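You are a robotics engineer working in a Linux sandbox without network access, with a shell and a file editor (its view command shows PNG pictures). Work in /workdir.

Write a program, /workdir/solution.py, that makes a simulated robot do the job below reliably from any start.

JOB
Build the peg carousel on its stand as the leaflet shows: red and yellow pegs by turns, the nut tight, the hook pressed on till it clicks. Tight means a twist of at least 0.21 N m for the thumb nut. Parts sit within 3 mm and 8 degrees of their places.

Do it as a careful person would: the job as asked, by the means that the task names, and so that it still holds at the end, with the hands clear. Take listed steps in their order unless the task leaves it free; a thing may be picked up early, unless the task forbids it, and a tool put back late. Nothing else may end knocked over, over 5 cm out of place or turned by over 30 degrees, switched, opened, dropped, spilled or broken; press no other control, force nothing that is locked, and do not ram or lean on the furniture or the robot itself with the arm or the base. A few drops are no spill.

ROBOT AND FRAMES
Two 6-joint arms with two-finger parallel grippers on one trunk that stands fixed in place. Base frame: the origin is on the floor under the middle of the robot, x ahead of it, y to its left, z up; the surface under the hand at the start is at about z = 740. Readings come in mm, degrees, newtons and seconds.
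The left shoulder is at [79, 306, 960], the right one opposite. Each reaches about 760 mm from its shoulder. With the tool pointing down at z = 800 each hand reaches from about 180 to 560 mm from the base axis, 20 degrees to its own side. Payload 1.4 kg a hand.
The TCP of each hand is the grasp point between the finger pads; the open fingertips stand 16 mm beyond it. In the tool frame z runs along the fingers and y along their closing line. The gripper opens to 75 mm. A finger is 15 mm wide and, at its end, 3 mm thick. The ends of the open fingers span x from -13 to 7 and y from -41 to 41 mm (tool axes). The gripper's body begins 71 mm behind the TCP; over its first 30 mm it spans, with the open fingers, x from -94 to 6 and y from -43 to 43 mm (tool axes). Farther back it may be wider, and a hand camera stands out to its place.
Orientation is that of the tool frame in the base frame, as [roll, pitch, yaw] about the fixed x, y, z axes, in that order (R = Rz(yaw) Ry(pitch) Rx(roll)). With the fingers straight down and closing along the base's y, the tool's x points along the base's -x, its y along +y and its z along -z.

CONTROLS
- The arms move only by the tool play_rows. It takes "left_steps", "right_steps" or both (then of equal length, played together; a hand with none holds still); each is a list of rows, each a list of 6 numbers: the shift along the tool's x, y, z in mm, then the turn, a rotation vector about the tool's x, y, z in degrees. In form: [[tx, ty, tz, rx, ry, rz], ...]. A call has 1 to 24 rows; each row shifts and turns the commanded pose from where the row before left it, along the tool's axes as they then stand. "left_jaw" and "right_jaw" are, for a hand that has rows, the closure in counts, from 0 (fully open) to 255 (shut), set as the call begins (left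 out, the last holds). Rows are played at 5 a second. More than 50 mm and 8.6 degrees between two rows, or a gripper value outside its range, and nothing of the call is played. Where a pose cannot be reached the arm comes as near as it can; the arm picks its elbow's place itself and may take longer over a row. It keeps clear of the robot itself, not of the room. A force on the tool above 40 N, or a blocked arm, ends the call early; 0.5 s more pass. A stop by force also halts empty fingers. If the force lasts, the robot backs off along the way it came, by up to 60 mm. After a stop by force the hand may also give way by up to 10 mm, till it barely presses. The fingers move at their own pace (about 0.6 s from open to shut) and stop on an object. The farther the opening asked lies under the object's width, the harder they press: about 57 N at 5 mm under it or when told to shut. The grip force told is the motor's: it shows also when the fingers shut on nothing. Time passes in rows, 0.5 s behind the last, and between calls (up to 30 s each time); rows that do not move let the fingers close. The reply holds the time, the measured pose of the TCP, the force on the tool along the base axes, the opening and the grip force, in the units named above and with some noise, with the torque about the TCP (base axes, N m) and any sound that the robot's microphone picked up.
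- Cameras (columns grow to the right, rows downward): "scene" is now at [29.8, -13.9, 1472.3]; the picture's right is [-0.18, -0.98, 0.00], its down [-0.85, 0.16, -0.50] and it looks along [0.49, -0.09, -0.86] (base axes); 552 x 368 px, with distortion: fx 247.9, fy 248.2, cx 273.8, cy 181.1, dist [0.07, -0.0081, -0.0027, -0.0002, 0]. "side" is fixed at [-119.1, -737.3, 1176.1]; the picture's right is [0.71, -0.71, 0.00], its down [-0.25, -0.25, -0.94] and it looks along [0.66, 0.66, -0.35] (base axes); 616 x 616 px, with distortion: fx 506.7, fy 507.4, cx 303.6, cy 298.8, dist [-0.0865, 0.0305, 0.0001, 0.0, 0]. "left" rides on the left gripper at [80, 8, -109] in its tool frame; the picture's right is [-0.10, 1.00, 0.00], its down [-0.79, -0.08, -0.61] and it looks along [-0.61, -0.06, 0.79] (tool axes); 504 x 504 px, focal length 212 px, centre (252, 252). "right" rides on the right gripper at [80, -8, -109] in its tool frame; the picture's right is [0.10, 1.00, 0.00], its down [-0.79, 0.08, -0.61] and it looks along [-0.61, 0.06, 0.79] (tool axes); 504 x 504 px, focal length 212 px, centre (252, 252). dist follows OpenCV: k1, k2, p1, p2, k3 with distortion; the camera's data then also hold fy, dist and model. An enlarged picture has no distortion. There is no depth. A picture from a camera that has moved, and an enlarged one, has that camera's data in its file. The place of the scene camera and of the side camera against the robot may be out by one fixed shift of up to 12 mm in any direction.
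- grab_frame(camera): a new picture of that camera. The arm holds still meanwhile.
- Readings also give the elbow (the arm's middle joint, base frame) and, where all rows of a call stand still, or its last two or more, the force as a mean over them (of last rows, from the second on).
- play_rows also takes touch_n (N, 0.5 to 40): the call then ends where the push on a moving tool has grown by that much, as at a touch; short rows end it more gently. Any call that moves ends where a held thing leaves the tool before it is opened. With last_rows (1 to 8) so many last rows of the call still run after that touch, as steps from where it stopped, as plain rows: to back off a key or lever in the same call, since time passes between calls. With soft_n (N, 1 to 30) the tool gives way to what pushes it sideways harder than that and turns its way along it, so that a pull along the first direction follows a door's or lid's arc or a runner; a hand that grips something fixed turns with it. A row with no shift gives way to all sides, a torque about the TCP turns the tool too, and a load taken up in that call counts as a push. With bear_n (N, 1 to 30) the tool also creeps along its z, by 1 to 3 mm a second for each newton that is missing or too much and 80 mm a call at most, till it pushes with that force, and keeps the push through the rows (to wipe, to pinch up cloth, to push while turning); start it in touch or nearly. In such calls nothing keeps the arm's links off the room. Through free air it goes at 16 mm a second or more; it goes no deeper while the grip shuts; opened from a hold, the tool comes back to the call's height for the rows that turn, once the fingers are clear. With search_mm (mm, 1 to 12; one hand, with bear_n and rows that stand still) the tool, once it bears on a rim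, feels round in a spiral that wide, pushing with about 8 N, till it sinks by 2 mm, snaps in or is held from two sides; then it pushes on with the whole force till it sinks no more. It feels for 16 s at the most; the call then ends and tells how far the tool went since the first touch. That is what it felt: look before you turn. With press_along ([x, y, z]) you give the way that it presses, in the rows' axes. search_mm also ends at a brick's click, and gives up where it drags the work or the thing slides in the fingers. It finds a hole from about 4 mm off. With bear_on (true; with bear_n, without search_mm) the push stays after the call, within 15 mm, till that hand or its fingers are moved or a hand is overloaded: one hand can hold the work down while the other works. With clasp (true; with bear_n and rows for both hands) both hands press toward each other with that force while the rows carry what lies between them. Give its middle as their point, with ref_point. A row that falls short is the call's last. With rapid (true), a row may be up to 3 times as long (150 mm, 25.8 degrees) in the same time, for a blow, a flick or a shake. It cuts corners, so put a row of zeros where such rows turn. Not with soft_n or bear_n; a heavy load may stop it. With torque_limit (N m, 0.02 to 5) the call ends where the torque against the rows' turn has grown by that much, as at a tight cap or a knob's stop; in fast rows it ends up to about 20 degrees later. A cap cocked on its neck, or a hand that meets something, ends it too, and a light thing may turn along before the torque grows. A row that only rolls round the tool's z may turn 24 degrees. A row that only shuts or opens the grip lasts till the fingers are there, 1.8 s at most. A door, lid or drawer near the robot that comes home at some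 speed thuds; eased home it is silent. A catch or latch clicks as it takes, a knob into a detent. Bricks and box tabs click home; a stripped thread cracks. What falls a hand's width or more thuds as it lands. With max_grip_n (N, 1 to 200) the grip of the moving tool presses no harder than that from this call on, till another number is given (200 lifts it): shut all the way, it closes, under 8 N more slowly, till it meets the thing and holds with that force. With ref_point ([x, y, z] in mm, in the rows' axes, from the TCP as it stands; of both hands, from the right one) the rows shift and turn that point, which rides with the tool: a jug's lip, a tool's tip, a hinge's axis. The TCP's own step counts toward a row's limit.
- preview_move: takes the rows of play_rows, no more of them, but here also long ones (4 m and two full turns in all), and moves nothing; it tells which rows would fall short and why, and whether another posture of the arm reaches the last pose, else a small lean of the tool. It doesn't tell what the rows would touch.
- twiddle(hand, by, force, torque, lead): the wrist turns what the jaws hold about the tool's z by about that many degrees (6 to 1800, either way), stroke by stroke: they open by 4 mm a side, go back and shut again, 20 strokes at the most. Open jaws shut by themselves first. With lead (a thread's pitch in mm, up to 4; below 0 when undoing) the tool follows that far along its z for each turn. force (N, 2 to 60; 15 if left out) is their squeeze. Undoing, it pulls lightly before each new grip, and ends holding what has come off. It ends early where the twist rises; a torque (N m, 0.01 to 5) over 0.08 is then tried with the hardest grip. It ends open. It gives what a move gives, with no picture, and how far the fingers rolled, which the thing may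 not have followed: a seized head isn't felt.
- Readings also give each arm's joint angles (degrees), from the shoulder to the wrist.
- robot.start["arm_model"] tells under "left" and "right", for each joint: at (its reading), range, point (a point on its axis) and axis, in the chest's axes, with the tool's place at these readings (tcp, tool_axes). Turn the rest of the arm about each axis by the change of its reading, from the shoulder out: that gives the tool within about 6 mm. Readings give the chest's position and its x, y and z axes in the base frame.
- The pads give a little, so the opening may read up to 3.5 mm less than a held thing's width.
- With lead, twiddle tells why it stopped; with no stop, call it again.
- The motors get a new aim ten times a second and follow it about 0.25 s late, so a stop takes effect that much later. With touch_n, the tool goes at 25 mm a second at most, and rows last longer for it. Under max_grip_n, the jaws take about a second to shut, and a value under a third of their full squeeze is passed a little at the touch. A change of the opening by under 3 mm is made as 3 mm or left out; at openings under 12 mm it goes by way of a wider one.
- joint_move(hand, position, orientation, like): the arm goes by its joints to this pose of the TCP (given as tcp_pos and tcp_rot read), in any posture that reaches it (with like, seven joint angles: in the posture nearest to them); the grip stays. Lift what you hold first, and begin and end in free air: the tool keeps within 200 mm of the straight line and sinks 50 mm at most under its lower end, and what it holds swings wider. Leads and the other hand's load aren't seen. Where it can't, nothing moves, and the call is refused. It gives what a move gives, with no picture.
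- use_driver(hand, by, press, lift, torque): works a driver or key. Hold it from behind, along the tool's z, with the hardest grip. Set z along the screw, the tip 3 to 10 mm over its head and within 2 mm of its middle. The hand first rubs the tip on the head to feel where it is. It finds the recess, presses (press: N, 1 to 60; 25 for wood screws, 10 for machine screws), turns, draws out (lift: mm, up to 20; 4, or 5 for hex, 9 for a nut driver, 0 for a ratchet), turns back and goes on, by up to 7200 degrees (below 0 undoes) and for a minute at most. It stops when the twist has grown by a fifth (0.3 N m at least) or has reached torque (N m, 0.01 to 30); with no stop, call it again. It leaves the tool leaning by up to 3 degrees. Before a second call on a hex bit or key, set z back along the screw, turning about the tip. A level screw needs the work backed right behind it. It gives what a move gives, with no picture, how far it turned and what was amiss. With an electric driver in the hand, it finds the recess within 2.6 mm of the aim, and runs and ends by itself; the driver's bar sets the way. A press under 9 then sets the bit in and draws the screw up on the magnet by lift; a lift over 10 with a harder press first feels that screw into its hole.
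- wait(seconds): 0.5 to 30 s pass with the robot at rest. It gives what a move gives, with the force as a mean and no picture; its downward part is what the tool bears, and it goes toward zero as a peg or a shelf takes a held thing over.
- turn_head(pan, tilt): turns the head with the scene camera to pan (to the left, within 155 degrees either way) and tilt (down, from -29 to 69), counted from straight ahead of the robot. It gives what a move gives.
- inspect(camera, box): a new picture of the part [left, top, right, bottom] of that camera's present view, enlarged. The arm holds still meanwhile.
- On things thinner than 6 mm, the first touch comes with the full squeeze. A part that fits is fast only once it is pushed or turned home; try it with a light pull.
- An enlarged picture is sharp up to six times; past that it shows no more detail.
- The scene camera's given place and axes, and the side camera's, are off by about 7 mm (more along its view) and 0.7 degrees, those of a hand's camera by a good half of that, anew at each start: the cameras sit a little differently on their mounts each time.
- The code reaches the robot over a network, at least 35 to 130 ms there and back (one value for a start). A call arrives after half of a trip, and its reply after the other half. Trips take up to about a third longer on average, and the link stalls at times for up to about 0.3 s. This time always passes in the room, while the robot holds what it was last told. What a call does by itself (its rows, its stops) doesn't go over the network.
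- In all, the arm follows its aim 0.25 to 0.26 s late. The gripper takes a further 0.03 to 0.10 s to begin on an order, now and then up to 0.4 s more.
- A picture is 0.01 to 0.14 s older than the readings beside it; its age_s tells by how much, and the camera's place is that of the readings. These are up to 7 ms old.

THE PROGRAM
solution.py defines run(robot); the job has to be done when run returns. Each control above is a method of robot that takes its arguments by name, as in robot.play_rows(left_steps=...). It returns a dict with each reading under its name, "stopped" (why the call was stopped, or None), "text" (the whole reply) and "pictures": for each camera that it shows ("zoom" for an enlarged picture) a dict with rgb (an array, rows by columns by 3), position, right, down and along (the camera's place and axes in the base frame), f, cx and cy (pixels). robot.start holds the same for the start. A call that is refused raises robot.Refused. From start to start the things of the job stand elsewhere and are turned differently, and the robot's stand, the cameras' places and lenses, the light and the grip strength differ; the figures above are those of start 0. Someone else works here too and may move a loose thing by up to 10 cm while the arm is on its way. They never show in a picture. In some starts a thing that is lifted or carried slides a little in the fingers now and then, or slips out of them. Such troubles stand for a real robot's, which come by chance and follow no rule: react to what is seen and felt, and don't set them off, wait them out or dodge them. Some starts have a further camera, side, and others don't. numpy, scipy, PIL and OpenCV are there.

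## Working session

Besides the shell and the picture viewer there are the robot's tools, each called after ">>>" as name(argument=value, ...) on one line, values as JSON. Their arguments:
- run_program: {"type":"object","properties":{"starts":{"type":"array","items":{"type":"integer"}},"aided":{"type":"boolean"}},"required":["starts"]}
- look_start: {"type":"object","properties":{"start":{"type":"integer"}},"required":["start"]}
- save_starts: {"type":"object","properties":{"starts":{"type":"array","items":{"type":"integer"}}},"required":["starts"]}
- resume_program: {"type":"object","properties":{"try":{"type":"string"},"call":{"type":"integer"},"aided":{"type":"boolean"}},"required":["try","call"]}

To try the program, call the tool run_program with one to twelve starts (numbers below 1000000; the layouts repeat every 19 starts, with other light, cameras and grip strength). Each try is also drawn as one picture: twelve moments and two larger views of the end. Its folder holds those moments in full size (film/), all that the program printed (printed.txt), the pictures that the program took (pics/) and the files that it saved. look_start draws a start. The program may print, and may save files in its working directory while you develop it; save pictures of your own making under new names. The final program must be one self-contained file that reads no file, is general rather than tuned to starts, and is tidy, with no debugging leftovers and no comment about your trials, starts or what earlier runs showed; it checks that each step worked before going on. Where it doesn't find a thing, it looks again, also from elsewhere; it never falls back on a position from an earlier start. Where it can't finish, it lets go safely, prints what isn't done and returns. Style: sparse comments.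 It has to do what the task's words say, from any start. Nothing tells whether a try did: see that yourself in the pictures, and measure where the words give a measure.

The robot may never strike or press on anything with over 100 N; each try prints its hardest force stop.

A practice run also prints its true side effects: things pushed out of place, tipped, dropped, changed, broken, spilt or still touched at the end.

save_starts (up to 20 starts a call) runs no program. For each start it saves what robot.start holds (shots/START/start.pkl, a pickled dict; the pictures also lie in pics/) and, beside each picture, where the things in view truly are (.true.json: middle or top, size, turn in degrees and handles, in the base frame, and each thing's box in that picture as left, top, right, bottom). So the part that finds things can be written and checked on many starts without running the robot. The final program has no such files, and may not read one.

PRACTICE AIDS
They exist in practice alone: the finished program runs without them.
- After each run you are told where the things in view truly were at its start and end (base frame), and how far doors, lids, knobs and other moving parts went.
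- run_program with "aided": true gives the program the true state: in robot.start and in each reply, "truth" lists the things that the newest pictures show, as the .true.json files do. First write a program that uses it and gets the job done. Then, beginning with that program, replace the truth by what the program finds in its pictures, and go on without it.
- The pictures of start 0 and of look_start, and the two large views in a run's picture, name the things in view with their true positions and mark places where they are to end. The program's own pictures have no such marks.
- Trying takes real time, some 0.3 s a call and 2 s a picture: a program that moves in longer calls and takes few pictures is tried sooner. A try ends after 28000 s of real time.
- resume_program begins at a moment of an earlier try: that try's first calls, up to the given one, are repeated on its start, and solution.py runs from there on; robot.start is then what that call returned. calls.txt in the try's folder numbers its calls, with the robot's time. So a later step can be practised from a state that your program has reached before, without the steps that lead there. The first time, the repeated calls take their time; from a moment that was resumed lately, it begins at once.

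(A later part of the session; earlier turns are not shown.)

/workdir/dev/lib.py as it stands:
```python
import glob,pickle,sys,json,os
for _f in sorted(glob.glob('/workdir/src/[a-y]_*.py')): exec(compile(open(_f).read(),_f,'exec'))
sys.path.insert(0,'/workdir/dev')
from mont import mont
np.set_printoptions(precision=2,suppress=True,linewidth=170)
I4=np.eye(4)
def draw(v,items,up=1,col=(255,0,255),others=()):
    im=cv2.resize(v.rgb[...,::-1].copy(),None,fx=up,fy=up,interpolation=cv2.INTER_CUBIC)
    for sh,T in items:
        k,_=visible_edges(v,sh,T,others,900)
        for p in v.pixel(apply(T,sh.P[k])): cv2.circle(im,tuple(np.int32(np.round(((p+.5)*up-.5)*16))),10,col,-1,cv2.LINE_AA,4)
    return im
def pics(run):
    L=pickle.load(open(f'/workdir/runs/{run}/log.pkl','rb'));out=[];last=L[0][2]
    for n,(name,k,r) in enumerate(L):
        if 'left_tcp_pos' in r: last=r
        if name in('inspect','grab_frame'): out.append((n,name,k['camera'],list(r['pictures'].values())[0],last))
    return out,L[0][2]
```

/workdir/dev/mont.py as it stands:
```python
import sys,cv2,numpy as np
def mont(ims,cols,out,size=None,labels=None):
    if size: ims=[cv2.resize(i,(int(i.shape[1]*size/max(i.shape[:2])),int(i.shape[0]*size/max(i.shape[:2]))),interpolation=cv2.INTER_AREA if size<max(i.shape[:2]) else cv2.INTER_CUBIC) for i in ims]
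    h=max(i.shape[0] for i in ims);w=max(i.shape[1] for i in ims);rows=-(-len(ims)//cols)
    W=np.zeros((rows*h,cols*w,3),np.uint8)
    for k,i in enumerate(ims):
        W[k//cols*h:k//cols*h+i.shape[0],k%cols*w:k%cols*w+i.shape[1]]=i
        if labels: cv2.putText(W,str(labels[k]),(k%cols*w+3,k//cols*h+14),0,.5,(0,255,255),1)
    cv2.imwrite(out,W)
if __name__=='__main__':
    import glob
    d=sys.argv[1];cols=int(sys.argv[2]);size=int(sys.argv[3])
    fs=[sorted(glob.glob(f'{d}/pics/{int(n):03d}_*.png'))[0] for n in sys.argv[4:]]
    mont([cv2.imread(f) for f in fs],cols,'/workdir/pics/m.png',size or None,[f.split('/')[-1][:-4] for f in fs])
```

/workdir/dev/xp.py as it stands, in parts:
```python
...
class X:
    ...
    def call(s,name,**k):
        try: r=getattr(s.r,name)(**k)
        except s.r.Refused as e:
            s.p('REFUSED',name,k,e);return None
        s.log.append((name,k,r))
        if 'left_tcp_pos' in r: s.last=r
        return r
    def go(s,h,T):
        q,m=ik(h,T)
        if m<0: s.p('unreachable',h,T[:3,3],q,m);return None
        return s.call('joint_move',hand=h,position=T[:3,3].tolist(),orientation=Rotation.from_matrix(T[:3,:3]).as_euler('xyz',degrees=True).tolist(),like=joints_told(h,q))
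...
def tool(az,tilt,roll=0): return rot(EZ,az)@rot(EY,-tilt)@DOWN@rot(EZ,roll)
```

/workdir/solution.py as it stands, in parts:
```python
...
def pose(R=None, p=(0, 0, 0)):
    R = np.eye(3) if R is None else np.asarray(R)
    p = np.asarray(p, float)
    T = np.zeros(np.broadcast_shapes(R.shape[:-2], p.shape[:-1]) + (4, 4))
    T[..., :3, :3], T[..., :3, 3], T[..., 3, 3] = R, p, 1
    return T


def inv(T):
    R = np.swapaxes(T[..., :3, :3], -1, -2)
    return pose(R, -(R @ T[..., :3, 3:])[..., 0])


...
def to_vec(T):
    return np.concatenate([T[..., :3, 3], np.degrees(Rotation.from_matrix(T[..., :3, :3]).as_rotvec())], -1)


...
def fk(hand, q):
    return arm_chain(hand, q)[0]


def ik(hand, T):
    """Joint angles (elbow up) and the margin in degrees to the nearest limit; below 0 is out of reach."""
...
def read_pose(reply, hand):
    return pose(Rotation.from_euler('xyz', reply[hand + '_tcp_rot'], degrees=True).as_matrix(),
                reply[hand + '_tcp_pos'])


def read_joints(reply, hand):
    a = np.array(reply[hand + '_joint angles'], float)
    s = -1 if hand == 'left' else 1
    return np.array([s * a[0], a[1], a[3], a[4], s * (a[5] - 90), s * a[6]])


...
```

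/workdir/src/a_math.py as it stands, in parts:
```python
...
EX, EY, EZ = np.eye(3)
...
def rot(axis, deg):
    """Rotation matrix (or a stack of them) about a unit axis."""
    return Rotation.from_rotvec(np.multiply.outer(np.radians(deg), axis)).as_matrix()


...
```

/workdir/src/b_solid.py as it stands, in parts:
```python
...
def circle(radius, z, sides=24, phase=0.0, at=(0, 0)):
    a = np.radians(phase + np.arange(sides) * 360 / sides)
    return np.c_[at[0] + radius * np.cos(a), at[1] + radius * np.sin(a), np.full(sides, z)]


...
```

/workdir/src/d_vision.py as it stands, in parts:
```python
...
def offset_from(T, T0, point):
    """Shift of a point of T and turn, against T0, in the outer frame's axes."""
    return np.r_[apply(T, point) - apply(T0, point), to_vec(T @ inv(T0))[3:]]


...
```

```bash
cd /workdir; cat > dev/mk.sh <<'E'
#!/bin/bash
# mk.sh exp.py : build solution.py from src + experiment
cd /workdir; cat src/[a-y]_*.py dev/xp.py $1 > solution.py; python3 -m py_compile solution.py
E
chmod +x dev/mk.sh; cat > dev/exp5.py <<'E'
def run(robot):
    x=X(robot);h='right';out=[]
    def rows(C,Q):
        R=[]
        for q in Q:
            T=fk(h,q);R.append(to_vec(inv(C)@T).tolist());C=T
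        r=x.call('play_rows',**{h+'_steps':R});out.append((Q[-1],read_joints(r,h),read_pose(r,h),r['time_s'],r[h+'_contact_force']));return C
    for T in (pose(tool(20,30),[580,-120,900]),pose(tool(0,5,60),[400,-250,900])):
        x.go(h,T);q0=ik(h,T)[0];C=T
        for s in list(np.arange(1,11))+list(np.arange(9,-11,-1))+list(np.arange(-9,11)):
            C=rows(C,[q0+s*.15*np.ones(6)])
        for s in (-10,10,-10,10,0,-10,0,10):
            a=out[-1][0];C=rows(C,[a+(q0+s*.15-a)*t for t in (.25,.5,.75,1)])
        for i in range(3):
            r=x.call('wait',seconds=1);out.append((out[-1][0],read_joints(r,h),read_pose(r,h),r['time_s'],r[h+'_contact_force']))
    pickle.dump(out,open('out.pkl','wb'))
E
dev/mk.sh dev/exp5.py
```

```text
(no output)
```

>>> run_program(starts=[0,1], aided=true)

```text
start 0: the program ran to its end; ended at 110 s after 124 calls; force stops 0; side effects: none; picture: runs/007_start0/film.png
truly, at the start (base frame, mm): carousel arm middle [470.0, 165.0, 755.0], turned 10.0 degrees; carousel arm middle [483.0, 28.0, 755.0], turned -145.0 degrees; carousel arm middle [469.0, 256.0, 755.0], turned -5.0 degrees; carousel arm middle [563.0, 166.0, 763.0], turned -90.0 degrees; carousel arm middle [645.0, 45.0, 755.0], turned 10.0 degrees; carousel arm middle [703.0, 194.0, 759.0], turned 171.0 degrees; hub cover middle [656.0, -406.0, 757.0], turned 117.0 degrees; red hanging peg middle [484.0, -290.0, 786.0], turned 47.0 degrees; red hanging peg middle [505.0, -370.0, 787.0], turned -90.0 degrees; red hanging peg middle [538.0, -471.0, 781.0], turned 113.0 degrees; yellow hanging peg middle [435.0, -320.0, 787.0], turned -90.0 degrees; yellow hanging peg middle [415.0, -414.0, 786.0], turned -43.0 degrees; yellow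 hanging peg middle [433.0, -481.0, 781.0], turned -95.0 degrees; thumb nut middle [618.0, -190.0, 754.0], turned 139.0 degrees; swivel hook middle [580.0, -300.0, 789.0], turned -90.0 degrees; carousel hub middle [560.0, -100.0, 828.0], turned -90.0 degrees
truly, at the end (base frame, mm): carousel arm middle [470.0, 165.0, 755.0], turned 10.0 degrees; carousel arm middle [483.0, 28.0, 755.0], turned -145.0 degrees; carousel arm middle [469.0, 256.0, 755.0], turned -5.0 degrees; carousel arm middle [563.0, 166.0, 763.0], turned -90.0 degrees; carousel arm middle [645.0, 45.0, 755.0], turned 10.0 degrees; carousel arm middle [703.0, 194.0, 759.0], turned 171.0 degrees; hub cover middle [656.0, -406.0, 757.0], turned 117.0 degrees; red hanging peg middle [484.0, -290.0, 786.0], turned 47.0 degrees; red hanging peg middle [505.0, -370.0, 787.0], turned -90.0 degrees; red hanging peg middle [538.0, -471.0, 781.0], turned 113.0 degrees; yellow hanging peg middle [435.0, -320.0, 787.0], turned -90.0 degrees; yellow hanging peg middle [415.0, -414.0, 786.0], turned -43.0 degrees; yellow hanging peg middle [433.0, -481.0, 781.0], turned -95.0 degrees; thumb nut middle [618.0, -190.0, 754.0], turned 139.0 degrees; swivel hook middle [580.0, -300.0, 789.0], turned -90.0 degrees; carousel hub middle [560.0, -100.0, 828.0], turned -90.0 degrees

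start 1: the program ran to its end; ended at 114 s after 124 calls; force stops 0; side effects: none; picture: runs/007_start1/film.png
truly, at the start (base frame, mm): carousel arm middle [375.0, 166.0, 763.0], turned -90.0 degrees; carousel arm middle [507.0, 264.0, 755.0], turned 80.0 degrees; carousel arm middle [428.0, 28.0, 755.0], turned 158.0 degrees; carousel arm middle [604.0, 33.0, 755.0], turned 108.0 degrees; carousel arm middle [559.0, 166.0, 763.0], turned -90.0 degrees; carousel arm middle [633.0, 169.0, 762.0], turned -120.0 degrees; hub cover middle [653.0, -416.0, 757.0], turned 12.0 degrees; red hanging peg middle [480.0, -263.0, 781.0], turned -1.0 degrees; red hanging peg middle [505.0, -351.0, 781.0], turned 27.0 degrees; red hanging peg middle [514.0, -432.0, 781.0], turned -89.0 degrees; yellow hanging peg middle [439.0, -238.0, 781.0], turned 43.0 degrees; yellow hanging peg middle [360.0, -375.0, 781.0], turned -81.0 degrees; yellow hanging peg middle [358.0, -413.0, 781.0], turned -159.0 degrees; thumb nut middle [588.0, -279.0, 754.0], turned -133.0 degrees; swivel hook middle [569.0, -199.0, 756.0], turned -168.0 degrees; carousel hub middle [510.0, -100.0, 828.0], turned -90.0 degrees
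truly, at the end (base frame, mm): carousel arm middle [375.0, 166.0, 763.0], turned -90.0 degrees; carousel arm middle [507.0, 264.0, 755.0], turned 80.0 degrees; carousel arm middle [428.0, 28.0, 755.0], turned 158.0 degrees; carousel arm middle [604.0, 33.0, 755.0], turned 108.0 degrees; carousel arm middle [559.0, 166.0, 763.0], turned -90.0 degrees; carousel arm middle [633.0, 169.0, 762.0], turned -120.0 degrees; hub cover middle [653.0, -416.0, 757.0], turned 12.0 degrees; red hanging peg middle [480.0, -263.0, 781.0], turned -1.0 degrees; red hanging peg middle [505.0, -351.0, 781.0], turned 27.0 degrees; red hanging peg middle [514.0, -432.0, 781.0], turned -89.0 degrees; yellow hanging peg middle [439.0, -238.0, 781.0], turned 43.0 degrees; yellow hanging peg middle [360.0, -375.0, 781.0], turned -81.0 degrees; yellow hanging peg middle [358.0, -413.0, 781.0], turned -159.0 degrees; thumb nut middle [588.0, -279.0, 754.0], turned -133.0 degrees; swivel hook middle [569.0, -199.0, 756.0], turned -168.0 degrees; carousel hub middle [510.0, -100.0, 828.0], turned -90.0 degrees
```

```bash
cd /workdir; python3 -c "import matplotlib; print(matplotlib.__version__)"; cat > dev/plot.py <<'E'
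import numpy as np,cv2
COL=[(0,0,255),(0,160,0),(255,0,0),(0,160,200),(200,0,200),(160,160,0),(0,0,0)]
def plot(series,w=320,h=240,title='',xl=None,yl=None,dots=True):
    im=np.full((h,w,3),255,np.uint8);X=np.concatenate([s[0] for s in series]);Y=np.concatenate([s[1] for s in series])
    xl=xl or (X.min(),X.max()+1e-9);yl=yl or (Y.min(),Y.max()+1e-9)
    f=lambda x,y:np.c_[30+(np.asarray(x)-xl[0])/(xl[1]-xl[0])*(w-35),h-15-(np.asarray(y)-yl[0])/(yl[1]-yl[0])*(h-30)].astype(np.int32)
    for t in np.linspace(0,1,5):
        y=yl[0]+t*(yl[1]-yl[0]);x=xl[0]+t*(xl[1]-xl[0])
        cv2.polylines(im,[f(xl,[y,y]),f([x,x],yl)],False,(220,220,220));cv2.putText(im,'%.3g'%y,(0,f([x],[y])[0,1]+3),0,.3,(0,0,0));cv2.putText(im,'%.3g'%x,(f([x],[y])[0,0]-12,h-3),0,.3,(0,0,0))
    for s,c in zip(series,COL*9):
        P=f(*s);cv2.polylines(im,[P],False,c,1,cv2.LINE_AA)
        if dots:
            for p in P: cv2.circle(im,tuple(p),2,c,-1)
    cv2.putText(im,title,(40,11),0,.4,(0,0,0));return im
E
python3 - <<'E'
exec(open('/workdir/dev/lib.py').read())
from plot import plot
ims=[]
for s in (0,1):
  O=pickle.load(open(f'runs/007_start{s}/out.pkl','rb'))
  for part in (O[:61],O[61:]):
    C=np.array([o[0] for o in part]);Q=np.array([o[1] for o in part]);q0=C[0]-.15
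    for j in range(6): ims.append(plot([(C[:50,j]-q0[j],Q[:50,j]-q0[j]),(C[50:,j]-q0[j],Q[50:,j]-q0[j])],260,240,f's{s} J{j+1}',(-1.6,1.6),(-1.6,1.6)))
mont(ims,6,'pics/m.png')
E
```

```text
Traceback (most recent call last):
  File "<string>", line 1, in <module>
    import matplotlib; print(matplotlib.__version__)
    ^^^^^^^^^^^^^^^^^
ModuleNotFoundError: No module named 'matplotlib'
```

View /workdir/pics/m.png

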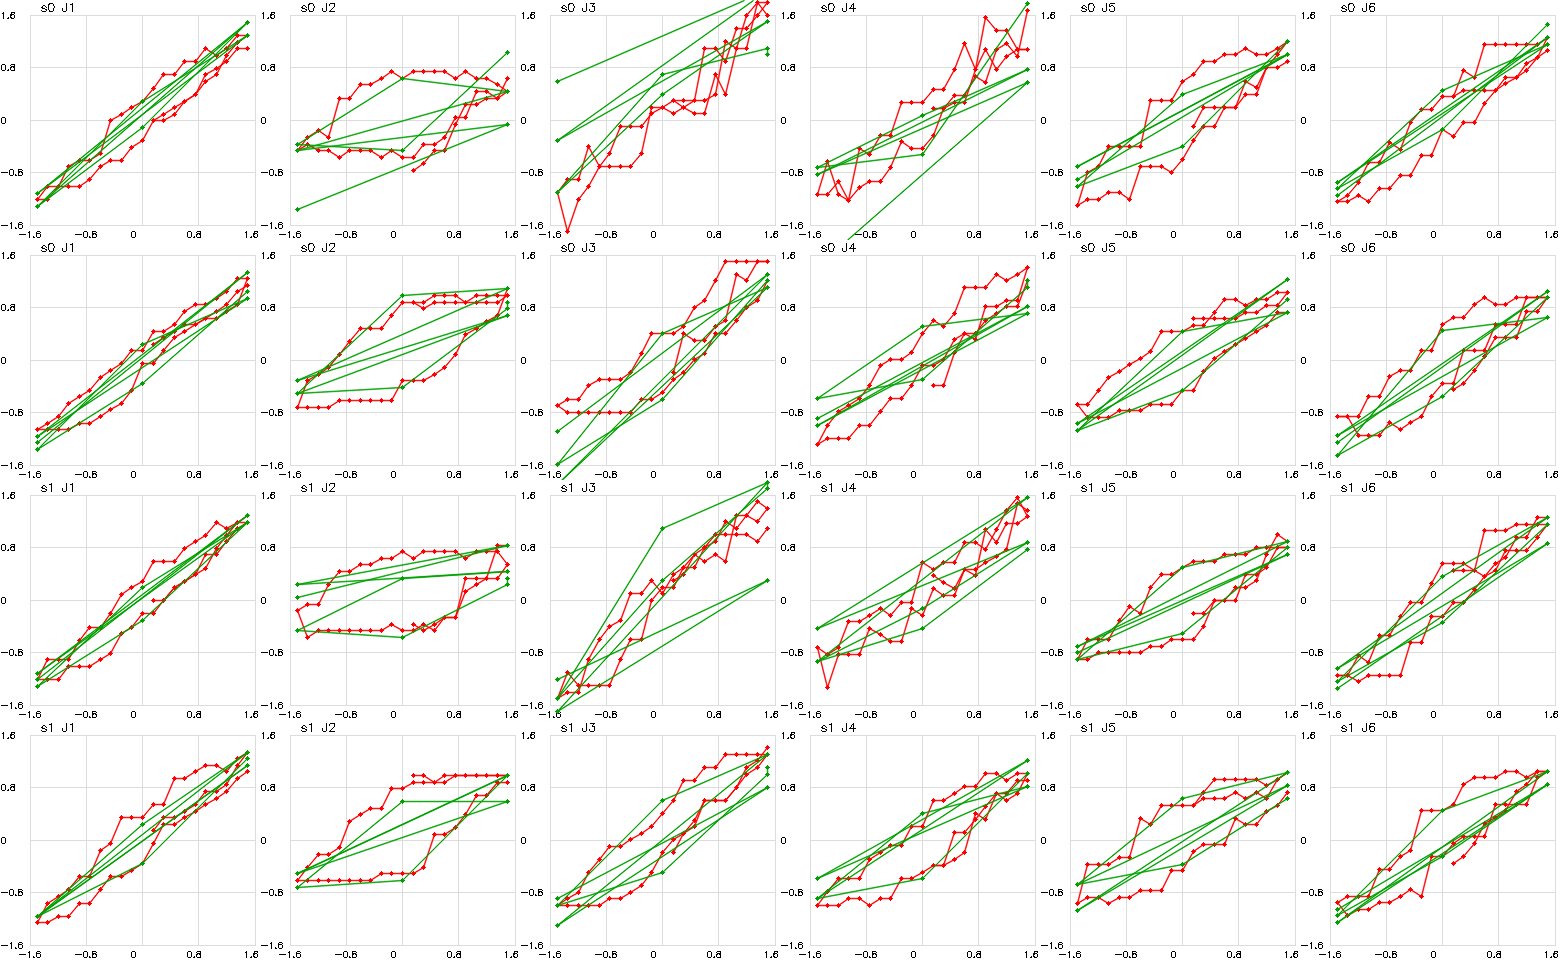

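```bash
cd /workdir; python3 - <<'E'
exec(open('/workdir/dev/lib.py').read())
O=pickle.load(open(f'runs/007_start0/out.pkl','rb'))
q0=O[0][0]-.15;print(q0)
for i in list(range(14,30))+list(range(50,61))+list(range(111,122)):
    c,q,T,t,F=O[i]
    if i==111: q0=O[61][0]-.15;print(q0)
    print(i,'%.2f'%(c-q0)[0],q-c,offset_from(T,fk('right',c),np.zeros(3)),(ik('right',T)[0]-q).round(1),t)
E
```

```text
[19.01 47.97 57.31 44.73 -0.49 -0.86]
14 0.75 [ 0.14 -0.12 -0.06  0.02  0.24  0.41] [ 0.11  1.5   1.52  0.06 -0.14 -0.28] [ 0.   0.1 -0.2  0.1 -0.  -0. ] 12.6
15 0.60 [ 0.29  0.13 -0.51  0.57  0.39  0.56] [-0.82  1.66  0.81 -0.11  0.17 -0.43] [-0.  0. -0.  0. -0.  0.] 13.4
16 0.45 [ 0.24  0.28 -0.36  0.32  0.44  0.21] [-0.53  1.53 -0.82 -0.35  0.13 -0.18] [ 0.1  0.  -0.1  0.1  0.   0.1] 14.2
17 0.30 [ 0.39  0.43 -0.11  0.17  0.59  0.46] [-1.43  2.11 -3.27 -0.49  0.35 -0.23] [ 0.   0.  -0.1  0.1  0.  -0.1] 14.9
18 0.15 [ 0.34  0.58 -0.06  0.32  0.54  0.21] [-2.62  0.7  -5.93 -0.69  0.76 -0.09] [-0.  -0.   0.1 -0.   0.  -0. ] 15.7
19 0.00 [0.29 0.63 0.19 0.27 0.59 0.36] [-2.9   0.2  -7.6  -0.7   0.92 -0.3 ] [-0.  -0.   0.1 -0.1  0.  -0. ] 16.4
20 -0.15 [0.34 0.88 0.24 0.42 0.44 0.31] [ -4.37   0.41 -10.19  -0.74   1.38  -0.15] [-0.  -0.1  0.2 -0.1 -0.  -0. ] 17.2
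21 -0.30 [0.39 0.93 0.19 0.57 0.59 0.46] [ -4.42   0.64 -10.19  -0.79   1.42  -0.31] [-0.  -0.1  0.1 -0.1 -0.  -0. ] 17.9
22 -0.45 [0.44 0.98 0.34 0.22 0.74 0.41] [ -3.96   0.98 -11.7   -0.93   1.43  -0.22] [-0.   0.1 -0.1  0.1 -0.1 -0.1] 18.7
23 -0.60 [0.09 1.13 0.49 0.37 0.19 0.16] [ -4.69  -1.07 -14.13  -0.68   1.89  -0.12] [-0.  -0.   0.1 -0.  -0.  -0. ] 19.4
24 -0.75 [0.14 1.08 0.24 0.22 0.34 0.41] [ -3.2   -0.21 -12.27  -0.68   1.53  -0.33] [ 0.   0.1 -0.1  0.1  0.1 -0.1] 20.2
25 -0.90 [0.29 1.23 0.19 0.47 0.49 0.26] [ -4.    -0.03 -13.92  -0.88   1.73  -0.14] [-0.  -0.   0.1 -0.1 -0.  -0.1] 21.0
26 -1.05 [ 0.34  0.78  0.64 -0.18  0.64  0.41] [ -2.69   0.45 -10.79  -0.68   1.11  -0.3 ] [-0.1  0.  -0.1  0.1 -0.1 -0.1] 21.7
27 -1.20 [0.19 1.03 0.29 0.27 0.49 0.26] [ -3.47   0.05 -11.47  -0.74   1.47  -0.3 ] [ 0.1 -0.1 -0.   0.1  0.   0.1] 22.5
28 -1.35 [0.34 1.08 0.44 0.22 0.54 0.21] [ -3.73   0.55 -13.17  -0.86   1.48  -0.22] [-0.  -0.1  0.2 -0.1  0.1  0.1] 23.2
29 -1.50 [0.29 1.03 0.39 0.37 0.19 0.26] [ -3.98   0.87 -12.37  -0.51   1.67  -0.  ] [-0.1 -0.  -0.1  0.  -0.1 -0.1] 24.0
50 -1.50 [ 0.19  0.13  2.09 -0.73  0.59  0.36] [ -5.38  -0.83 -12.77  -0.75   1.37  -0.42] [ 0.1  0.  -0.1  0.1  0.   0. ] 40.5
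51 1.50 [-0.01 -1.57  0.49 -0.93 -0.51 -0.24] [ 3.    2.51 12.69  1.02 -1.75  0.48] [ 0. -0. -0.  0. -0. -0.] 41.9
52 -1.50 [0.39 1.03 1.19 0.67 0.79 0.56] [ -8.38  -0.43 -17.57  -1.15   2.71  -0.57] [ 0.   0.  -0.2  0.2 -0.   0.1] 43.2
53 1.50 [-0.21 -1.07 -0.01 -0.73 -0.51 -0.34] [ 4.7   0.81 10.59  0.9  -1.69  0.33] [ 0.  -0.1  0.1 -0.2  0.  -0. ] 44.6
54 0.00 [0.29 0.63 0.39 0.07 0.39 0.46] [-3.3   1.3  -8.1  -0.46  1.   -0.25] [ 0. -0.  0.  0. -0. -0.] 46.0
55 -1.50 [0.19 1.13 0.39 0.77 0.49 0.46] [ -5.58  -0.43 -14.57  -0.87   2.18  -0.41] [ 0.1  0.  -0.   0.   0.   0. ] 47.3
56 0.00 [-0.11 -0.47  0.69 -0.53 -0.41 -0.14] [ 0.   -0.6   1.2   0.35 -0.19  0.25] [-0.1  0.  -0.1  0.1 -0.  -0.1] 48.7
57 1.50 [-0.01 -0.47 -0.41  0.27 -0.31 -0.04] [ 1.3   1.31  6.89  0.49 -0.56  0.23] [-0.  -0.  -0.1  0.  -0.  -0.1] 50.0
58 1.50 [-0.01 -0.47 -0.41  0.27 -0.31 -0.04] [ 1.4   1.41  6.99  0.49 -0.56  0.23] [ 0.   0.  -0.2  0.1 -0.  -0.1] 51.6
59 1.50 [-0.01 -0.47 -0.41  0.27 -0.31 -0.04] [ 1.4   1.51  6.99  0.49 -0.56  0.23] [ 0.   0.  -0.2  0.1 -0.  -0. ] 53.1
60 1.50 [-0.01 -0.47 -0.51  0.27 -0.31 -0.04] [ 1.4   1.51  6.99  0.49 -0.56  0.23] [ 0.   0.  -0.1  0.1 -0.  -0. ] 54.6
[  1.96  17.42 102.6   54.99   0.17  61.95]
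111 -1.50 [0.24 0.98 0.4  0.61 0.43 0.25] [-5.27  0.51 -7.69 -0.42  1.98 -0.05] [ 0.   0.  -0.1  0.   0.   0. ] 95.5
112 1.50 [-0.16 -0.82 -0.2  -0.69 -0.27 -0.45] [ 5.33  0.18  4.97  0.35 -1.76  0.25] [ 0.   0.  -0.  -0.1  0.   0.1] 96.9
113 -1.50 [ 0.34  1.18 -0.4   0.51  0.53  0.35] [-0.97  0.61 -5.79 -0.38  1.31 -0.12] [-0.1  0.   0.  -0.  -0.1 -0. ] 98.3
114 1.50 [-0.56 -0.42 -0.4  -0.79 -0.77 -0.85] [ 6.23 -0.92  4.47  0.83 -1.6   0.35] [ 0.  -0.  -0.1  0.   0.  -0. ] 99.9
115 0.00 [0.24 0.98 0.4  0.51 0.43 0.45] [-5.2  -0.1  -6.9  -0.48  1.84 -0.28] [-0.  -0.1 -0.   0.1  0.   0. ] 101.2
116 -1.50 [ 0.14  0.98 -0.1   0.91  0.43  0.05] [-4.27 -0.49 -5.99 -0.45  1.84 -0.05] [-0.   0.   0.   0.   0.   0.1] 102.6
117 0.00 [-0.36 -0.42 -0.6  -0.29 -0.47 -0.55] [ 4.8  -0.7   5.3   0.51 -1.28  0.26] [-0.   0.  -0.   0.  -0.1 -0. ] 103.9
118 1.50 [-0.46 -0.72 -0.3  -0.39 -0.57 -0.55] [ 4.13 -1.02  5.27  0.68 -1.34  0.14] [-0.   0.  -0.   0.  -0.  -0.1] 105.3
119 1.50 [-0.46 -0.62 -0.3  -0.29 -0.57 -0.55] [ 3.83 -1.02  4.87  0.63 -1.25  0.14] [-0.  -0.1  0.  -0.1  0.  -0. ] 106.8
120 1.50 [-0.46 -0.62 -0.3  -0.29 -0.57 -0.55] [ 3.73 -0.92  4.87  0.63 -1.25  0.14] [ 0.  -0.1  0.1 -0.1  0.  -0. ] 108.4
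121 1.50 [-0.46 -0.62 -0.3  -0.29 -0.57 -0.55] [ 3.63 -0.92  4.77  0.58 -1.17  0.14] [ 0. -0. -0.  0.  0. -0.] 109.9
```

```bash
cd /workdir; cat > dev/exp5.py <<'E'
def run(robot):
    x=X(robot);h='right';out=[]
    def rows(C,Q,tag,**k):
        R=[]
        for q in Q:
            T=fk(h,q);v=to_vec(inv(C)@T);R.append(np.where(abs(v)<1e-7,0,v).tolist());C=T
        r=x.call('play_rows',**{h+'_steps':R},**k);out.append((tag,Q[-1],read_joints(r,h),read_pose(r,h),r['time_s'],r['stopped']));return C
    def jm(q,tag):
        r=x.go(h,fk(h,q));out.append((tag,q,read_joints(r,h),read_pose(r,h),r['time_s'],r['stopped']));return fk(h,q)
    T=pose(tool(20,30),[560,-120,900]);x.go(h,T);q0=ik(h,T)[0];C=T;d=np.array([1,2.5,2,1.5,1.5,1.5])
    line=lambda a,b,n:[a+(b-a)*t for t in np.linspace(0,1,n+1)[1:]]
    for mode in 'ABCDEFG':
        for i in range(9):
            C=rows(C,line(q0,q0-d,2),'back')
            if mode=='A': C=rows(C,line(q0-d,q0,2),mode)
            if mode=='B': C=rows(C,line(q0-d,q0,16),mode)
            if mode=='C': C=rows(C,line(q0-d,q0,6)+[q0]*4,mode)
            if mode=='D': C=jm(q0,mode)
            if mode=='E': C=rows(C,line(q0-d,q0,6),mode,touch_n=30)
            if mode=='F': C=rows(C,[q0-d*t for t in(.6,.3,.15,.08,.04,.02,.01,0)],mode)
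            if mode=='G':
                C=rows(C,line(q0-d,q0,6),mode)
                if i<3:
                    for k in range(6): C=rows(C,[q0],'Z')
    pickle.dump(out,open('out.pkl','wb'))
E
dev/mk.sh dev/exp5.py
```

```text
(no output)
```

>>> run_program(starts=[0], aided=true)

```text
start 0: the program ran to its end; ended at 204 s after 145 calls; force stops 0; side effects: none; picture: runs/008_start0/film.png
truly, at the start (base frame, mm): carousel arm middle [470.0, 165.0, 755.0], turned 10.0 degrees; carousel arm middle [483.0, 28.0, 755.0], turned -145.0 degrees; carousel arm middle [469.0, 256.0, 755.0], turned -5.0 degrees; carousel arm middle [563.0, 166.0, 763.0], turned -90.0 degrees; carousel arm middle [645.0, 45.0, 755.0], turned 10.0 degrees; carousel arm middle [703.0, 194.0, 759.0], turned 171.0 degrees; hub cover middle [656.0, -406.0, 757.0], turned 117.0 degrees; red hanging peg middle [484.0, -290.0, 786.0], turned 47.0 degrees; red hanging peg middle [505.0, -370.0, 787.0], turned -90.0 degrees; red hanging peg middle [538.0, -471.0, 781.0], turned 113.0 degrees; yellow hanging peg middle [435.0, -320.0, 787.0], turned -90.0 degrees; yellow hanging peg middle [415.0, -414.0, 786.0], turned -43.0 degrees; yellow hanging peg middle [433.0, -481.0, 781.0], turned -95.0 degrees; thumb nut middle [618.0, -190.0, 754.0], turned 139.0 degrees; swivel hook middle [580.0, -300.0, 789.0], turned -90.0 degrees; carousel hub middle [560.0, -100.0, 828.0], turned -90.0 degrees
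truly, at the end (base frame, mm): carousel arm middle [470.0, 165.0, 755.0], turned 10.0 degrees; carousel arm middle [483.0, 28.0, 755.0], turned -145.0 degrees; carousel arm middle [469.0, 256.0, 755.0], turned -5.0 degrees; carousel arm middle [563.0, 166.0, 763.0], turned -90.0 degrees; carousel arm middle [645.0, 45.0, 755.0], turned 10.0 degrees; carousel arm middle [703.0, 194.0, 759.0], turned 171.0 degrees; hub cover middle [656.0, -406.0, 757.0], turned 117.0 degrees; red hanging peg middle [484.0, -290.0, 786.0], turned 47.0 degrees; red hanging peg middle [505.0, -370.0, 787.0], turned -90.0 degrees; red hanging peg middle [538.0, -471.0, 781.0], turned 113.0 degrees; yellow hanging peg middle [435.0, -320.0, 787.0], turned -90.0 degrees; yellow hanging peg middle [415.0, -414.0, 786.0], turned -43.0 degrees; yellow hanging peg middle [433.0, -481.0, 781.0], turned -95.0 degrees; thumb nut middle [618.0, -190.0, 754.0], turned 139.0 degrees; swivel hook middle [580.0, -300.0, 789.0], turned -90.0 degrees; carousel hub middle [560.0, -100.0, 828.0], turned -90.0 degrees
```

```bash
cd /workdir; python3 - <<'E'
exec(open('/workdir/dev/lib.py').read())
O=pickle.load(open(sorted(glob.glob('runs/*_start0/out.pkl'))[-1],'rb'))
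for m in ['back']+list('ABCDEFG'):
    S=[o for o in O if o[0]==m];E=np.array([o[2]-o[1] for o in S]);P=np.array([offset_from(o[3],fk('right',o[1]),np.zeros(3)) for o in S])
    print(m,E.mean(0),E.std(0),P.std(0),{o[5] for o in S})
for o in [o for o in O if o[0] in 'GZ'][:15]: print(o[0],o[2]-o[1],offset_from(o[3],fk('right',o[1]),np.zeros(3)))
E
```

```text
back [0.28 1.31 0.38 0.81 0.42 0.39] [0.12 0.3  0.72 0.55 0.13 0.15] [1.53 1.05 2.87 0.19 0.42 0.12] {None}
A [-0.26 -1.16  0.19 -0.56 -0.41 -0.33] [0.1  0.21 0.62 0.24 0.12 0.13] [1.5  0.89 2.81 0.11 0.29 0.15] {None}
B [-0.22 -0.8  -0.55  0.21 -0.43 -0.4 ] [0.1  0.23 0.53 0.46 0.16 0.14] [1.13 0.7  1.7  0.19 0.32 0.14] {None}
C [-0.25 -0.45 -1.32  0.99 -0.47 -0.53] [0.08 0.15 0.39 0.34 0.1  0.13] [1.44 0.79 2.17 0.14 0.36 0.12] {None}
D [-0.31 -1.07 -0.49 -0.44 -0.38 -0.33] [0.08 0.24 0.23 0.2  0.15 0.08] [0.63 0.81 1.52 0.14 0.29 0.12] {None}
E [-0.29 -0.88 -0.15 -0.44 -0.47 -0.49] [0.06 0.21 0.36 0.26 0.12 0.11] [0.93 0.62 1.61 0.12 0.31 0.08] {None}
F [-0.3  -1.05  0.05 -0.2  -0.47 -0.43] [0.04 0.15 0.4  0.26 0.12 0.08] [0.85 0.35 1.52 0.05 0.18 0.1 ] {None}
G [-0.34 -1.1  -0.29 -0.04 -0.49 -0.48] [0.1  0.12 0.29 0.18 0.13 0.18] [1.05 0.67 1.33 0.12 0.22 0.12] {None}
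G [-0.28 -1.29 -0.26 -0.05 -0.59 -0.41] [ 3.1  -0.3  13.2   0.79 -1.41  0.35]
Z [-0.28 -1.19 -0.16 -0.05 -0.49 -0.41] [ 2.6  -0.5  12.2   0.68 -1.35  0.3 ]
Z [-0.28 -1.19 -0.16 -0.05 -0.49 -0.41] [ 2.5  -0.5  12.1   0.68 -1.35  0.3 ]
Z [-0.28 -1.19 -0.16 -0.05 -0.49 -0.41] [ 2.5  -0.4  12.    0.68 -1.35  0.3 ]
Z [-0.28 -1.19 -0.16 -0.05 -0.49 -0.41] [ 2.4  -0.4  11.9   0.68 -1.35  0.3 ]
Z [-0.28 -1.19 -0.16 -0.05 -0.49 -0.41] [ 2.4  -0.4  11.8   0.64 -1.26  0.3 ]
Z [-0.28 -1.19 -0.16 -0.05 -0.49 -0.41] [ 2.3  -0.3  11.7   0.64 -1.26  0.3 ]
G [-0.38 -0.99 -0.76  0.15 -0.59 -0.41] [ 4.5  -0.8  13.    0.79 -1.41  0.25]
Z [-0.38 -0.99 -0.76  0.15 -0.59 -0.41] [ 4.4  -0.8  12.9   0.79 -1.41  0.25]
Z [-0.38 -0.99 -0.56  0.15 -0.59 -0.41] [ 3.6  -1.   11.9   0.72 -1.23  0.25]
Z [-0.38 -0.99 -0.56  0.15 -0.59 -0.41] [ 3.5  -0.9  11.8   0.72 -1.23  0.25]
Z [-0.38 -0.99 -0.56  0.15 -0.59 -0.41] [ 3.5  -0.9  11.7   0.72 -1.23  0.25]
Z [-0.38 -0.99 -0.56  0.15 -0.59 -0.41] [ 3.4  -0.9  11.7   0.72 -1.23  0.25]
Z [-0.38 -0.99 -0.56  0.15 -0.59 -0.41] [ 3.3  -0.8  11.6   0.72 -1.23  0.25]
G [-0.48 -1.19 -0.26 -0.25 -0.59 -0.81] [ 3.9  -2.   12.8   0.67 -1.57  0.55]
```

```bash
cd /workdir; python3 - <<'E'
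exec(open('/workdir/dev/lib.py').read())
from plot import plot
O=[o for o in pickle.load(open(sorted(glob.glob('runs/*_start0/out.pkl'))[-1],'rb')) if o[0]!='Z']
db=np.array([.28,1.05,.45,.45,.44,.42])
V=np.array([offset_from(fk('right',o[2]+db*(-1 if o[0]=='back' else 1)),fk('right',o[1]),np.zeros(3)) for o in O])
R=rot(EZ,-20);V=np.c_[V[:,:3]@R.T,V[:,3:]@R.T]
n=np.arange(len(V));ims=[plot([(n[::2],V[::2,j]),(n[1::2],V[1::2,j])],760,220,'radial lateral z rx ry rz'.split()[j]) for j in range(6)]
mont(ims,2,'pics/m.png')
print(V.std(0));print([np.corrcoef(V[1:,j],V[:-1,j])[0,1].round(2) for j in range(6)]);print(np.corrcoef(V.T))
E
```

```text
[1.62 0.86 2.57 0.11 0.46 0.14]
[np.float64(-0.17), np.float64(0.51), np.float64(-0.08), np.float64(0.28), np.float64(0.18), np.float64(-0.06)]
[[ 1.    0.    0.74 -0.04 -0.78  0.04]
 [ 0.    1.   -0.01 -0.06  0.03  0.22]
 [ 0.74 -0.01  1.   -0.09 -0.75 -0.  ]
 [-0.04 -0.06 -0.09  1.   -0.01 -0.18]
 [-0.78  0.03 -0.75 -0.01  1.    0.15]
 [ 0.04  0.22 -0.   -0.18  0.15  1.  ]]
```

View /workdir/pics/m.png

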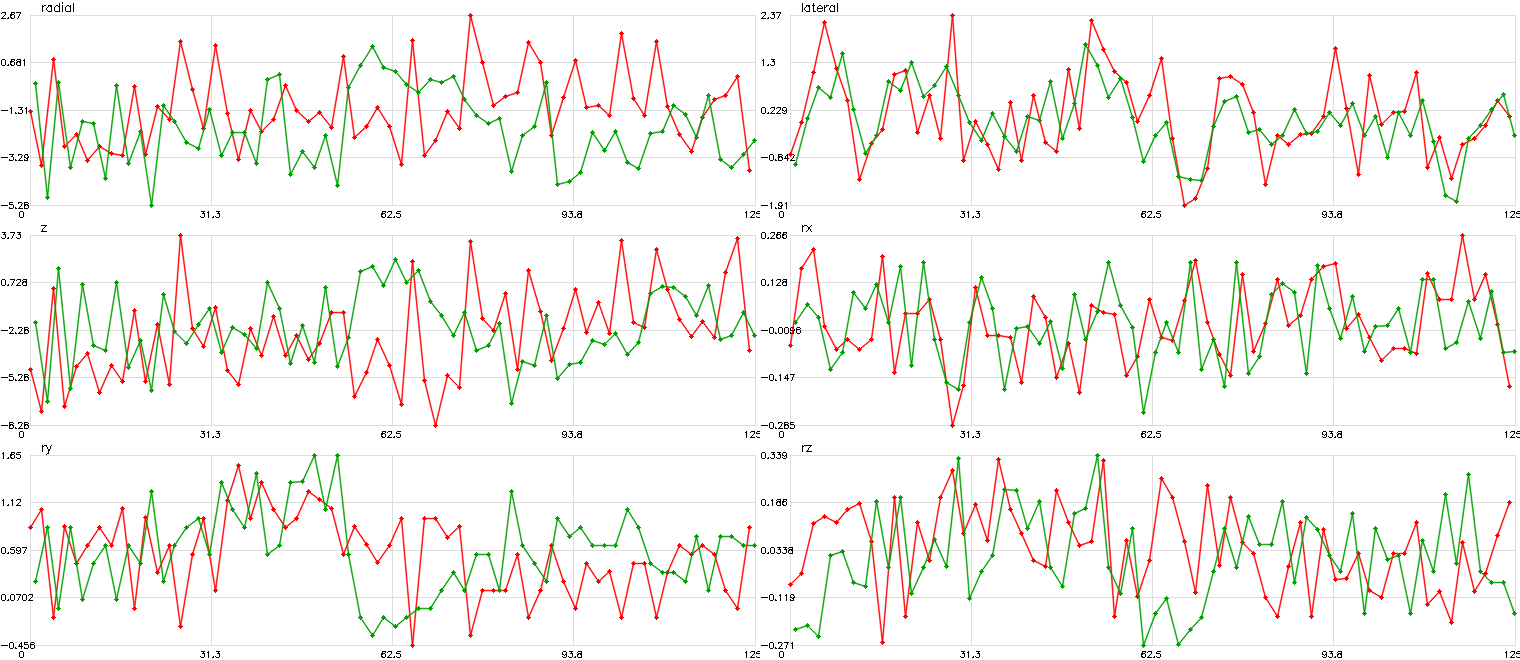

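```bash
cd /workdir; cat > dev/exp5.py <<'E'
def run(robot):
    x=X(robot);h='right';out=[]
    def rows(C,Q,tag,**k):
        R=[]
        for q in Q:
            T=fk(h,q);v=to_vec(inv(C)@T);R.append(np.where(abs(v)<1e-7,0,v).tolist());C=T
        r=x.call('play_rows',**{h+'_steps':R},**k);out.append((tag,Q[-1],read_joints(r,h),read_pose(r,h),r['time_s'],r[h+'_contact_force'],r[h+'_moment']));return C
    T=pose(tool(20,30),[560,-120,900]);x.go(h,T);q=ik(h,T)[0];C=T;d=np.array([1,1,-1,1,1,1.])
    line=lambda a,b,n:[a+(b-a)*t for t in np.linspace(0,1,n+1)[1:]]
    for s,n in ((.004,1),(.015,1),(.05,1),(.15,1),(.004,8),(.015,8),(.05,8)):
        q0=ik(h,T)[0];C=rows(C,line(q,q0-d*3,3),'back');C=rows(C,line(q0-d*3,q0,8),'back');q=q0
        for i in range(20):
            C=rows(C,line(q,q+d*s*n,n),(s,n));q=q+d*s*n
    pickle.dump(out,open('out.pkl','wb'))
E
dev/mk.sh dev/exp5.py
```

```text
(no output)
```

>>> run_program(starts=[0], aided=true)

```text
start 0: the program ran to its end; ended at 215 s after 155 calls; force stops 0; side effects: pc hub is still touched; picture: runs/009_start0/film.png
truly, at the start (base frame, mm): carousel arm middle [470.0, 165.0, 755.0], turned 10.0 degrees; carousel arm middle [483.0, 28.0, 755.0], turned -145.0 degrees; carousel arm middle [469.0, 256.0, 755.0], turned -5.0 degrees; carousel arm middle [563.0, 166.0, 763.0], turned -90.0 degrees; carousel arm middle [645.0, 45.0, 755.0], turned 10.0 degrees; carousel arm middle [703.0, 194.0, 759.0], turned 171.0 degrees; hub cover middle [656.0, -406.0, 757.0], turned 117.0 degrees; red hanging peg middle [484.0, -290.0, 786.0], turned 47.0 degrees; red hanging peg middle [505.0, -370.0, 787.0], turned -90.0 degrees; red hanging peg middle [538.0, -471.0, 781.0],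 turned 113.0 degrees; yellow hanging peg middle [435.0, -320.0, 787.0], turned -90.0 degrees; yellow hanging peg middle [415.0, -414.0, 786.0], turned -43.0 degrees; yellow hanging peg middle [433.0, -481.0, 781.0], turned -95.0 degrees; thumb nut middle [618.0, -190.0, 754.0], turned 139.0 degrees; swivel hook middle [580.0, -300.0, 789.0], turned -90.0 degrees; carousel hub middle [560.0, -100.0, 828.0], turned -90.0 degrees
truly, at the end (base frame, mm): carousel arm middle [470.0, 165.0, 755.0], turned 10.0 degrees; carousel arm middle [483.0, 28.0, 755.0], turned -145.0 degrees; carousel arm middle [469.0, 256.0, 755.0], turned -5.0 degrees; carousel arm middle [563.0, 166.0, 763.0], turned -90.0 degrees; carousel arm middle [645.0, 45.0, 755.0], turned 10.0 degrees; carousel arm middle [703.0, 194.0, 759.0], turned 171.0 degrees; hub cover middle [656.0, -406.0, 757.0], turned 117.0 degrees; red hanging peg middle [484.0, -290.0, 786.0], turned 47.0 degrees; red hanging peg middle [505.0, -370.0, 787.0], turned -90.0 degrees; red hanging peg middle [538.0, -471.0, 781.0], turned 113.0 degrees; yellow hanging peg middle [435.0, -320.0, 787.0], turned -90.0 degrees; yellow hanging peg middle [412.0, -419.0, 757.0], turned -87.0 degrees; yellow hanging peg middle [433.0, -481.0, 781.0], turned -95.0 degrees; thumb nut middle [618.0, -190.0, 754.0], turned 139.0 degrees; swivel hook middle [580.0, -300.0, 789.0], turned -90.0 degrees; carousel hub middle [560.0, -99.0, 829.0], turned -90.0 degrees
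```

```bash
cd /workdir; python3 - <<'E'
exec(open('/workdir/dev/lib.py').read())
from plot import plot
O=pickle.load(open(sorted(glob.glob('runs/*_start0/out.pkl'))[-1],'rb'));ims=[]
for m in dict.fromkeys(o[0] for o in O if o[0]!='back'):
    S=[o for o in O if o[0]==m];n=np.arange(len(S))
    E=np.array([(o[2]+ik('right',o[3])[0])/2-o[1] for o in S]);P=np.array([offset_from(o[3],fk('right',o[1]),np.zeros(3))[:3] for o in S])@rot(EZ,-20).T
    ims.append(np.vstack([plot([(n,E[:,j]) for j in range(6)],220,330,str(m),None,(-1.4,1.4)),plot([(n,P[:,j]-P[:,j].mean()) for j in range(3)],220,260,'rad lat z',None,(-4,4))]))
    print(m,np.diff(P,axis=0).std(0),np.diff([o[4] for o in S]).mean().round(2))
mont(ims,7,'pics/m.png')
E
```

```text
(0.004, 1) [0.02 0.08 0.04] 0.76
(0.015, 1) [0.31 0.2  0.35] 0.76
(0.05, 1) [0.22 0.39 0.49] 0.76
(0.15, 1) [0.25 0.68 0.78] 0.75
(0.004, 8) [0.07 0.06 0.09] 2.15
(0.015, 8) [0.68 0.54 0.74] 2.16
(0.05, 8) [0.59 1.18 1.01] 2.17
```

View /workdir/pics/m.png

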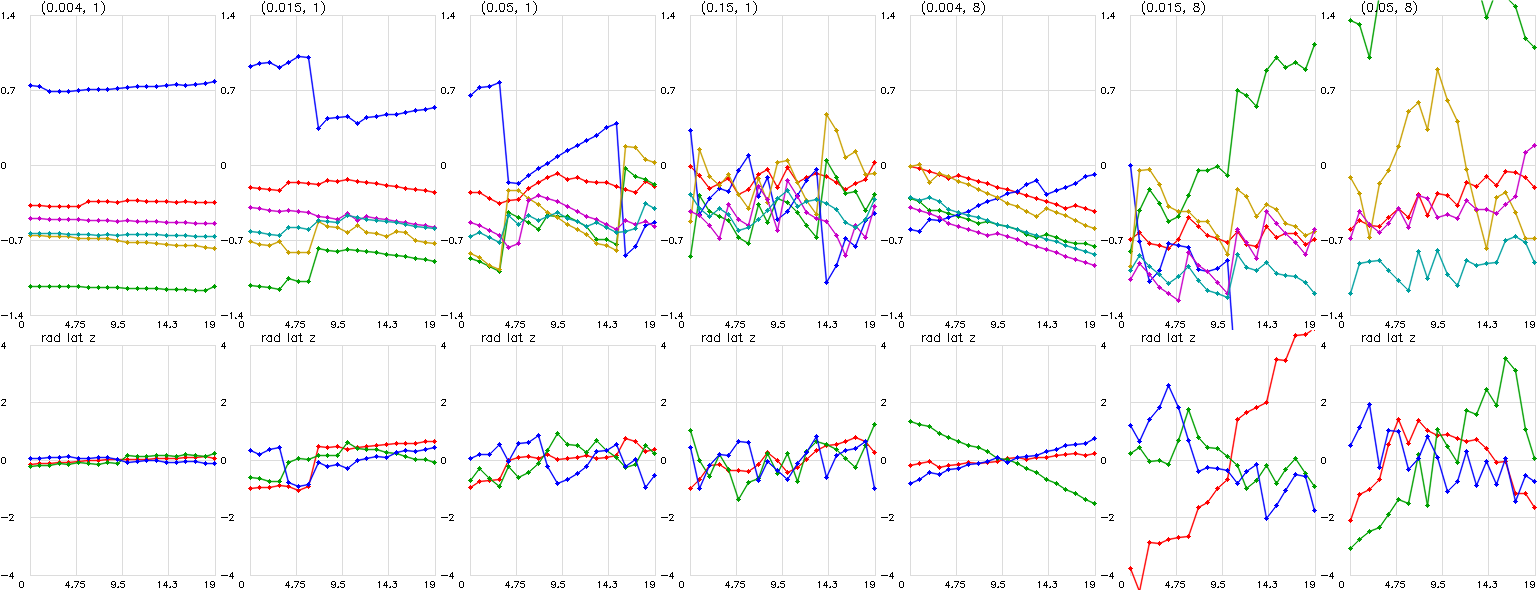

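```bash
cd /workdir; python3 - <<'E'
exec(open('/workdir/dev/lib.py').read())
np.set_printoptions(precision=3)
O=pickle.load(open('runs/009_start0/out.pkl','rb'));h='right'
for m in dict.fromkeys(o[0] for o in O if o[0]!='back'):
    S=[o for o in O if o[0]==m]
    row=to_vec(inv(fk(h,S[0][1]))@fk(h,S[1][1]))/m[1]
    got=to_vec(inv(S[0][3])@S[-1][3])/m[1]/19;want=to_vec(inv(fk(h,S[0][1]))@fk(h,S[-1][1]))/m[1]/19
    print(m,'want',want,'got',got)
print()
for o in O:
    if o[0]=='back': print(o[2]-o[1],offset_from(o[3],fk(h,o[1]),np.zeros(3)))
E
```

```text
(0.004, 1) want [0.011 0.029 0.015 0.002 0.004 0.001] got [0.006 0.053 0.027 0.    0.    0.   ]
(0.015, 1) want [0.042 0.107 0.054 0.008 0.015 0.002] got [-0.035  0.134  0.094 -0.003  0.005  0.005]
(0.05, 1) want [0.143 0.357 0.179 0.026 0.05  0.006] got [0.099 0.406 0.242 0.021 0.068 0.018]
(0.15, 1) want [0.446 1.066 0.518 0.082 0.145 0.014] got [0.432 1.074 0.616 0.081 0.158 0.012]
(0.004, 8) want [0.011 0.029 0.014 0.002 0.004 0.001] got [ 0.004  0.01   0.007 -0.     0.001 -0.001]
(0.015, 8) want [0.044 0.107 0.052 0.008 0.015 0.002] got [0.008 0.098 0.098 0.01  0.013 0.   ]
(0.05, 8) want [0.163 0.35  0.157 0.031 0.044 0.001] got [0.166 0.372 0.163 0.033 0.043 0.002]

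[ 0.42   1.508 -0.556  0.848  0.81   0.59 ] [ -2.317   1.052 -11.106  -0.898   1.603  -0.563]
[-0.38  -1.192  0.744 -0.652 -0.49  -0.61 ] [ 1.4   -2.3    7.1    0.461 -1.003  0.451]
[ 0.12   1.408 -0.456  0.548  0.51   0.19 ] [ -1.317  -0.348 -10.606  -0.717   1.349  -0.21 ]
[-0.18  -1.092  0.944 -0.752 -0.39  -0.61 ] [ 0.3   -1.4    5.8    0.312 -0.844  0.5  ]
[ 0.22   1.508 -0.856  0.848  0.71   0.39 ] [-0.917 -0.148 -9.906 -0.794  1.321 -0.463]
[-0.18  -0.792  0.544 -0.752 -0.49  -0.61 ] [ 1.5   -0.8    4.9    0.427 -0.908  0.551]
[ 0.42   1.908 -1.256  1.048  0.91   0.69 ] [ -0.917   1.752 -11.406  -0.977   1.573  -0.616]
[ 0.02  -0.692  0.144 -0.352 -0.29  -0.21 ] [ 1.1    1.3    5.8    0.472 -0.786  0.401]
[ 0.32   1.708 -1.856  0.748  0.61   0.59 ] [ 2.683  2.852 -5.606 -0.434  0.602 -0.511]
[ 0.02  -0.292 -0.556 -0.052 -0.39  -0.31 ] [ 2.5    1.8    6.5    0.472 -0.786  0.401]
[-0.28   1.508 -1.256  0.648 -0.09   0.09 ] [ 2.483 -1.448 -6.906 -0.153  0.813 -0.295]
[-0.58  -0.992  0.344 -0.952 -0.99  -0.91 ] [ 4.5   -2.6    8.3    0.875 -1.383  0.605]
[-0.18   2.808 -3.056  0.048  0.31  -0.31 ] [10.783  0.452 -7.306 -0.388 -0.237 -0.077]
[-0.58   1.308 -2.956 -0.452 -0.69  -1.11 ] [14.     0.6    6.1    0.652 -1.998  0.748]
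```

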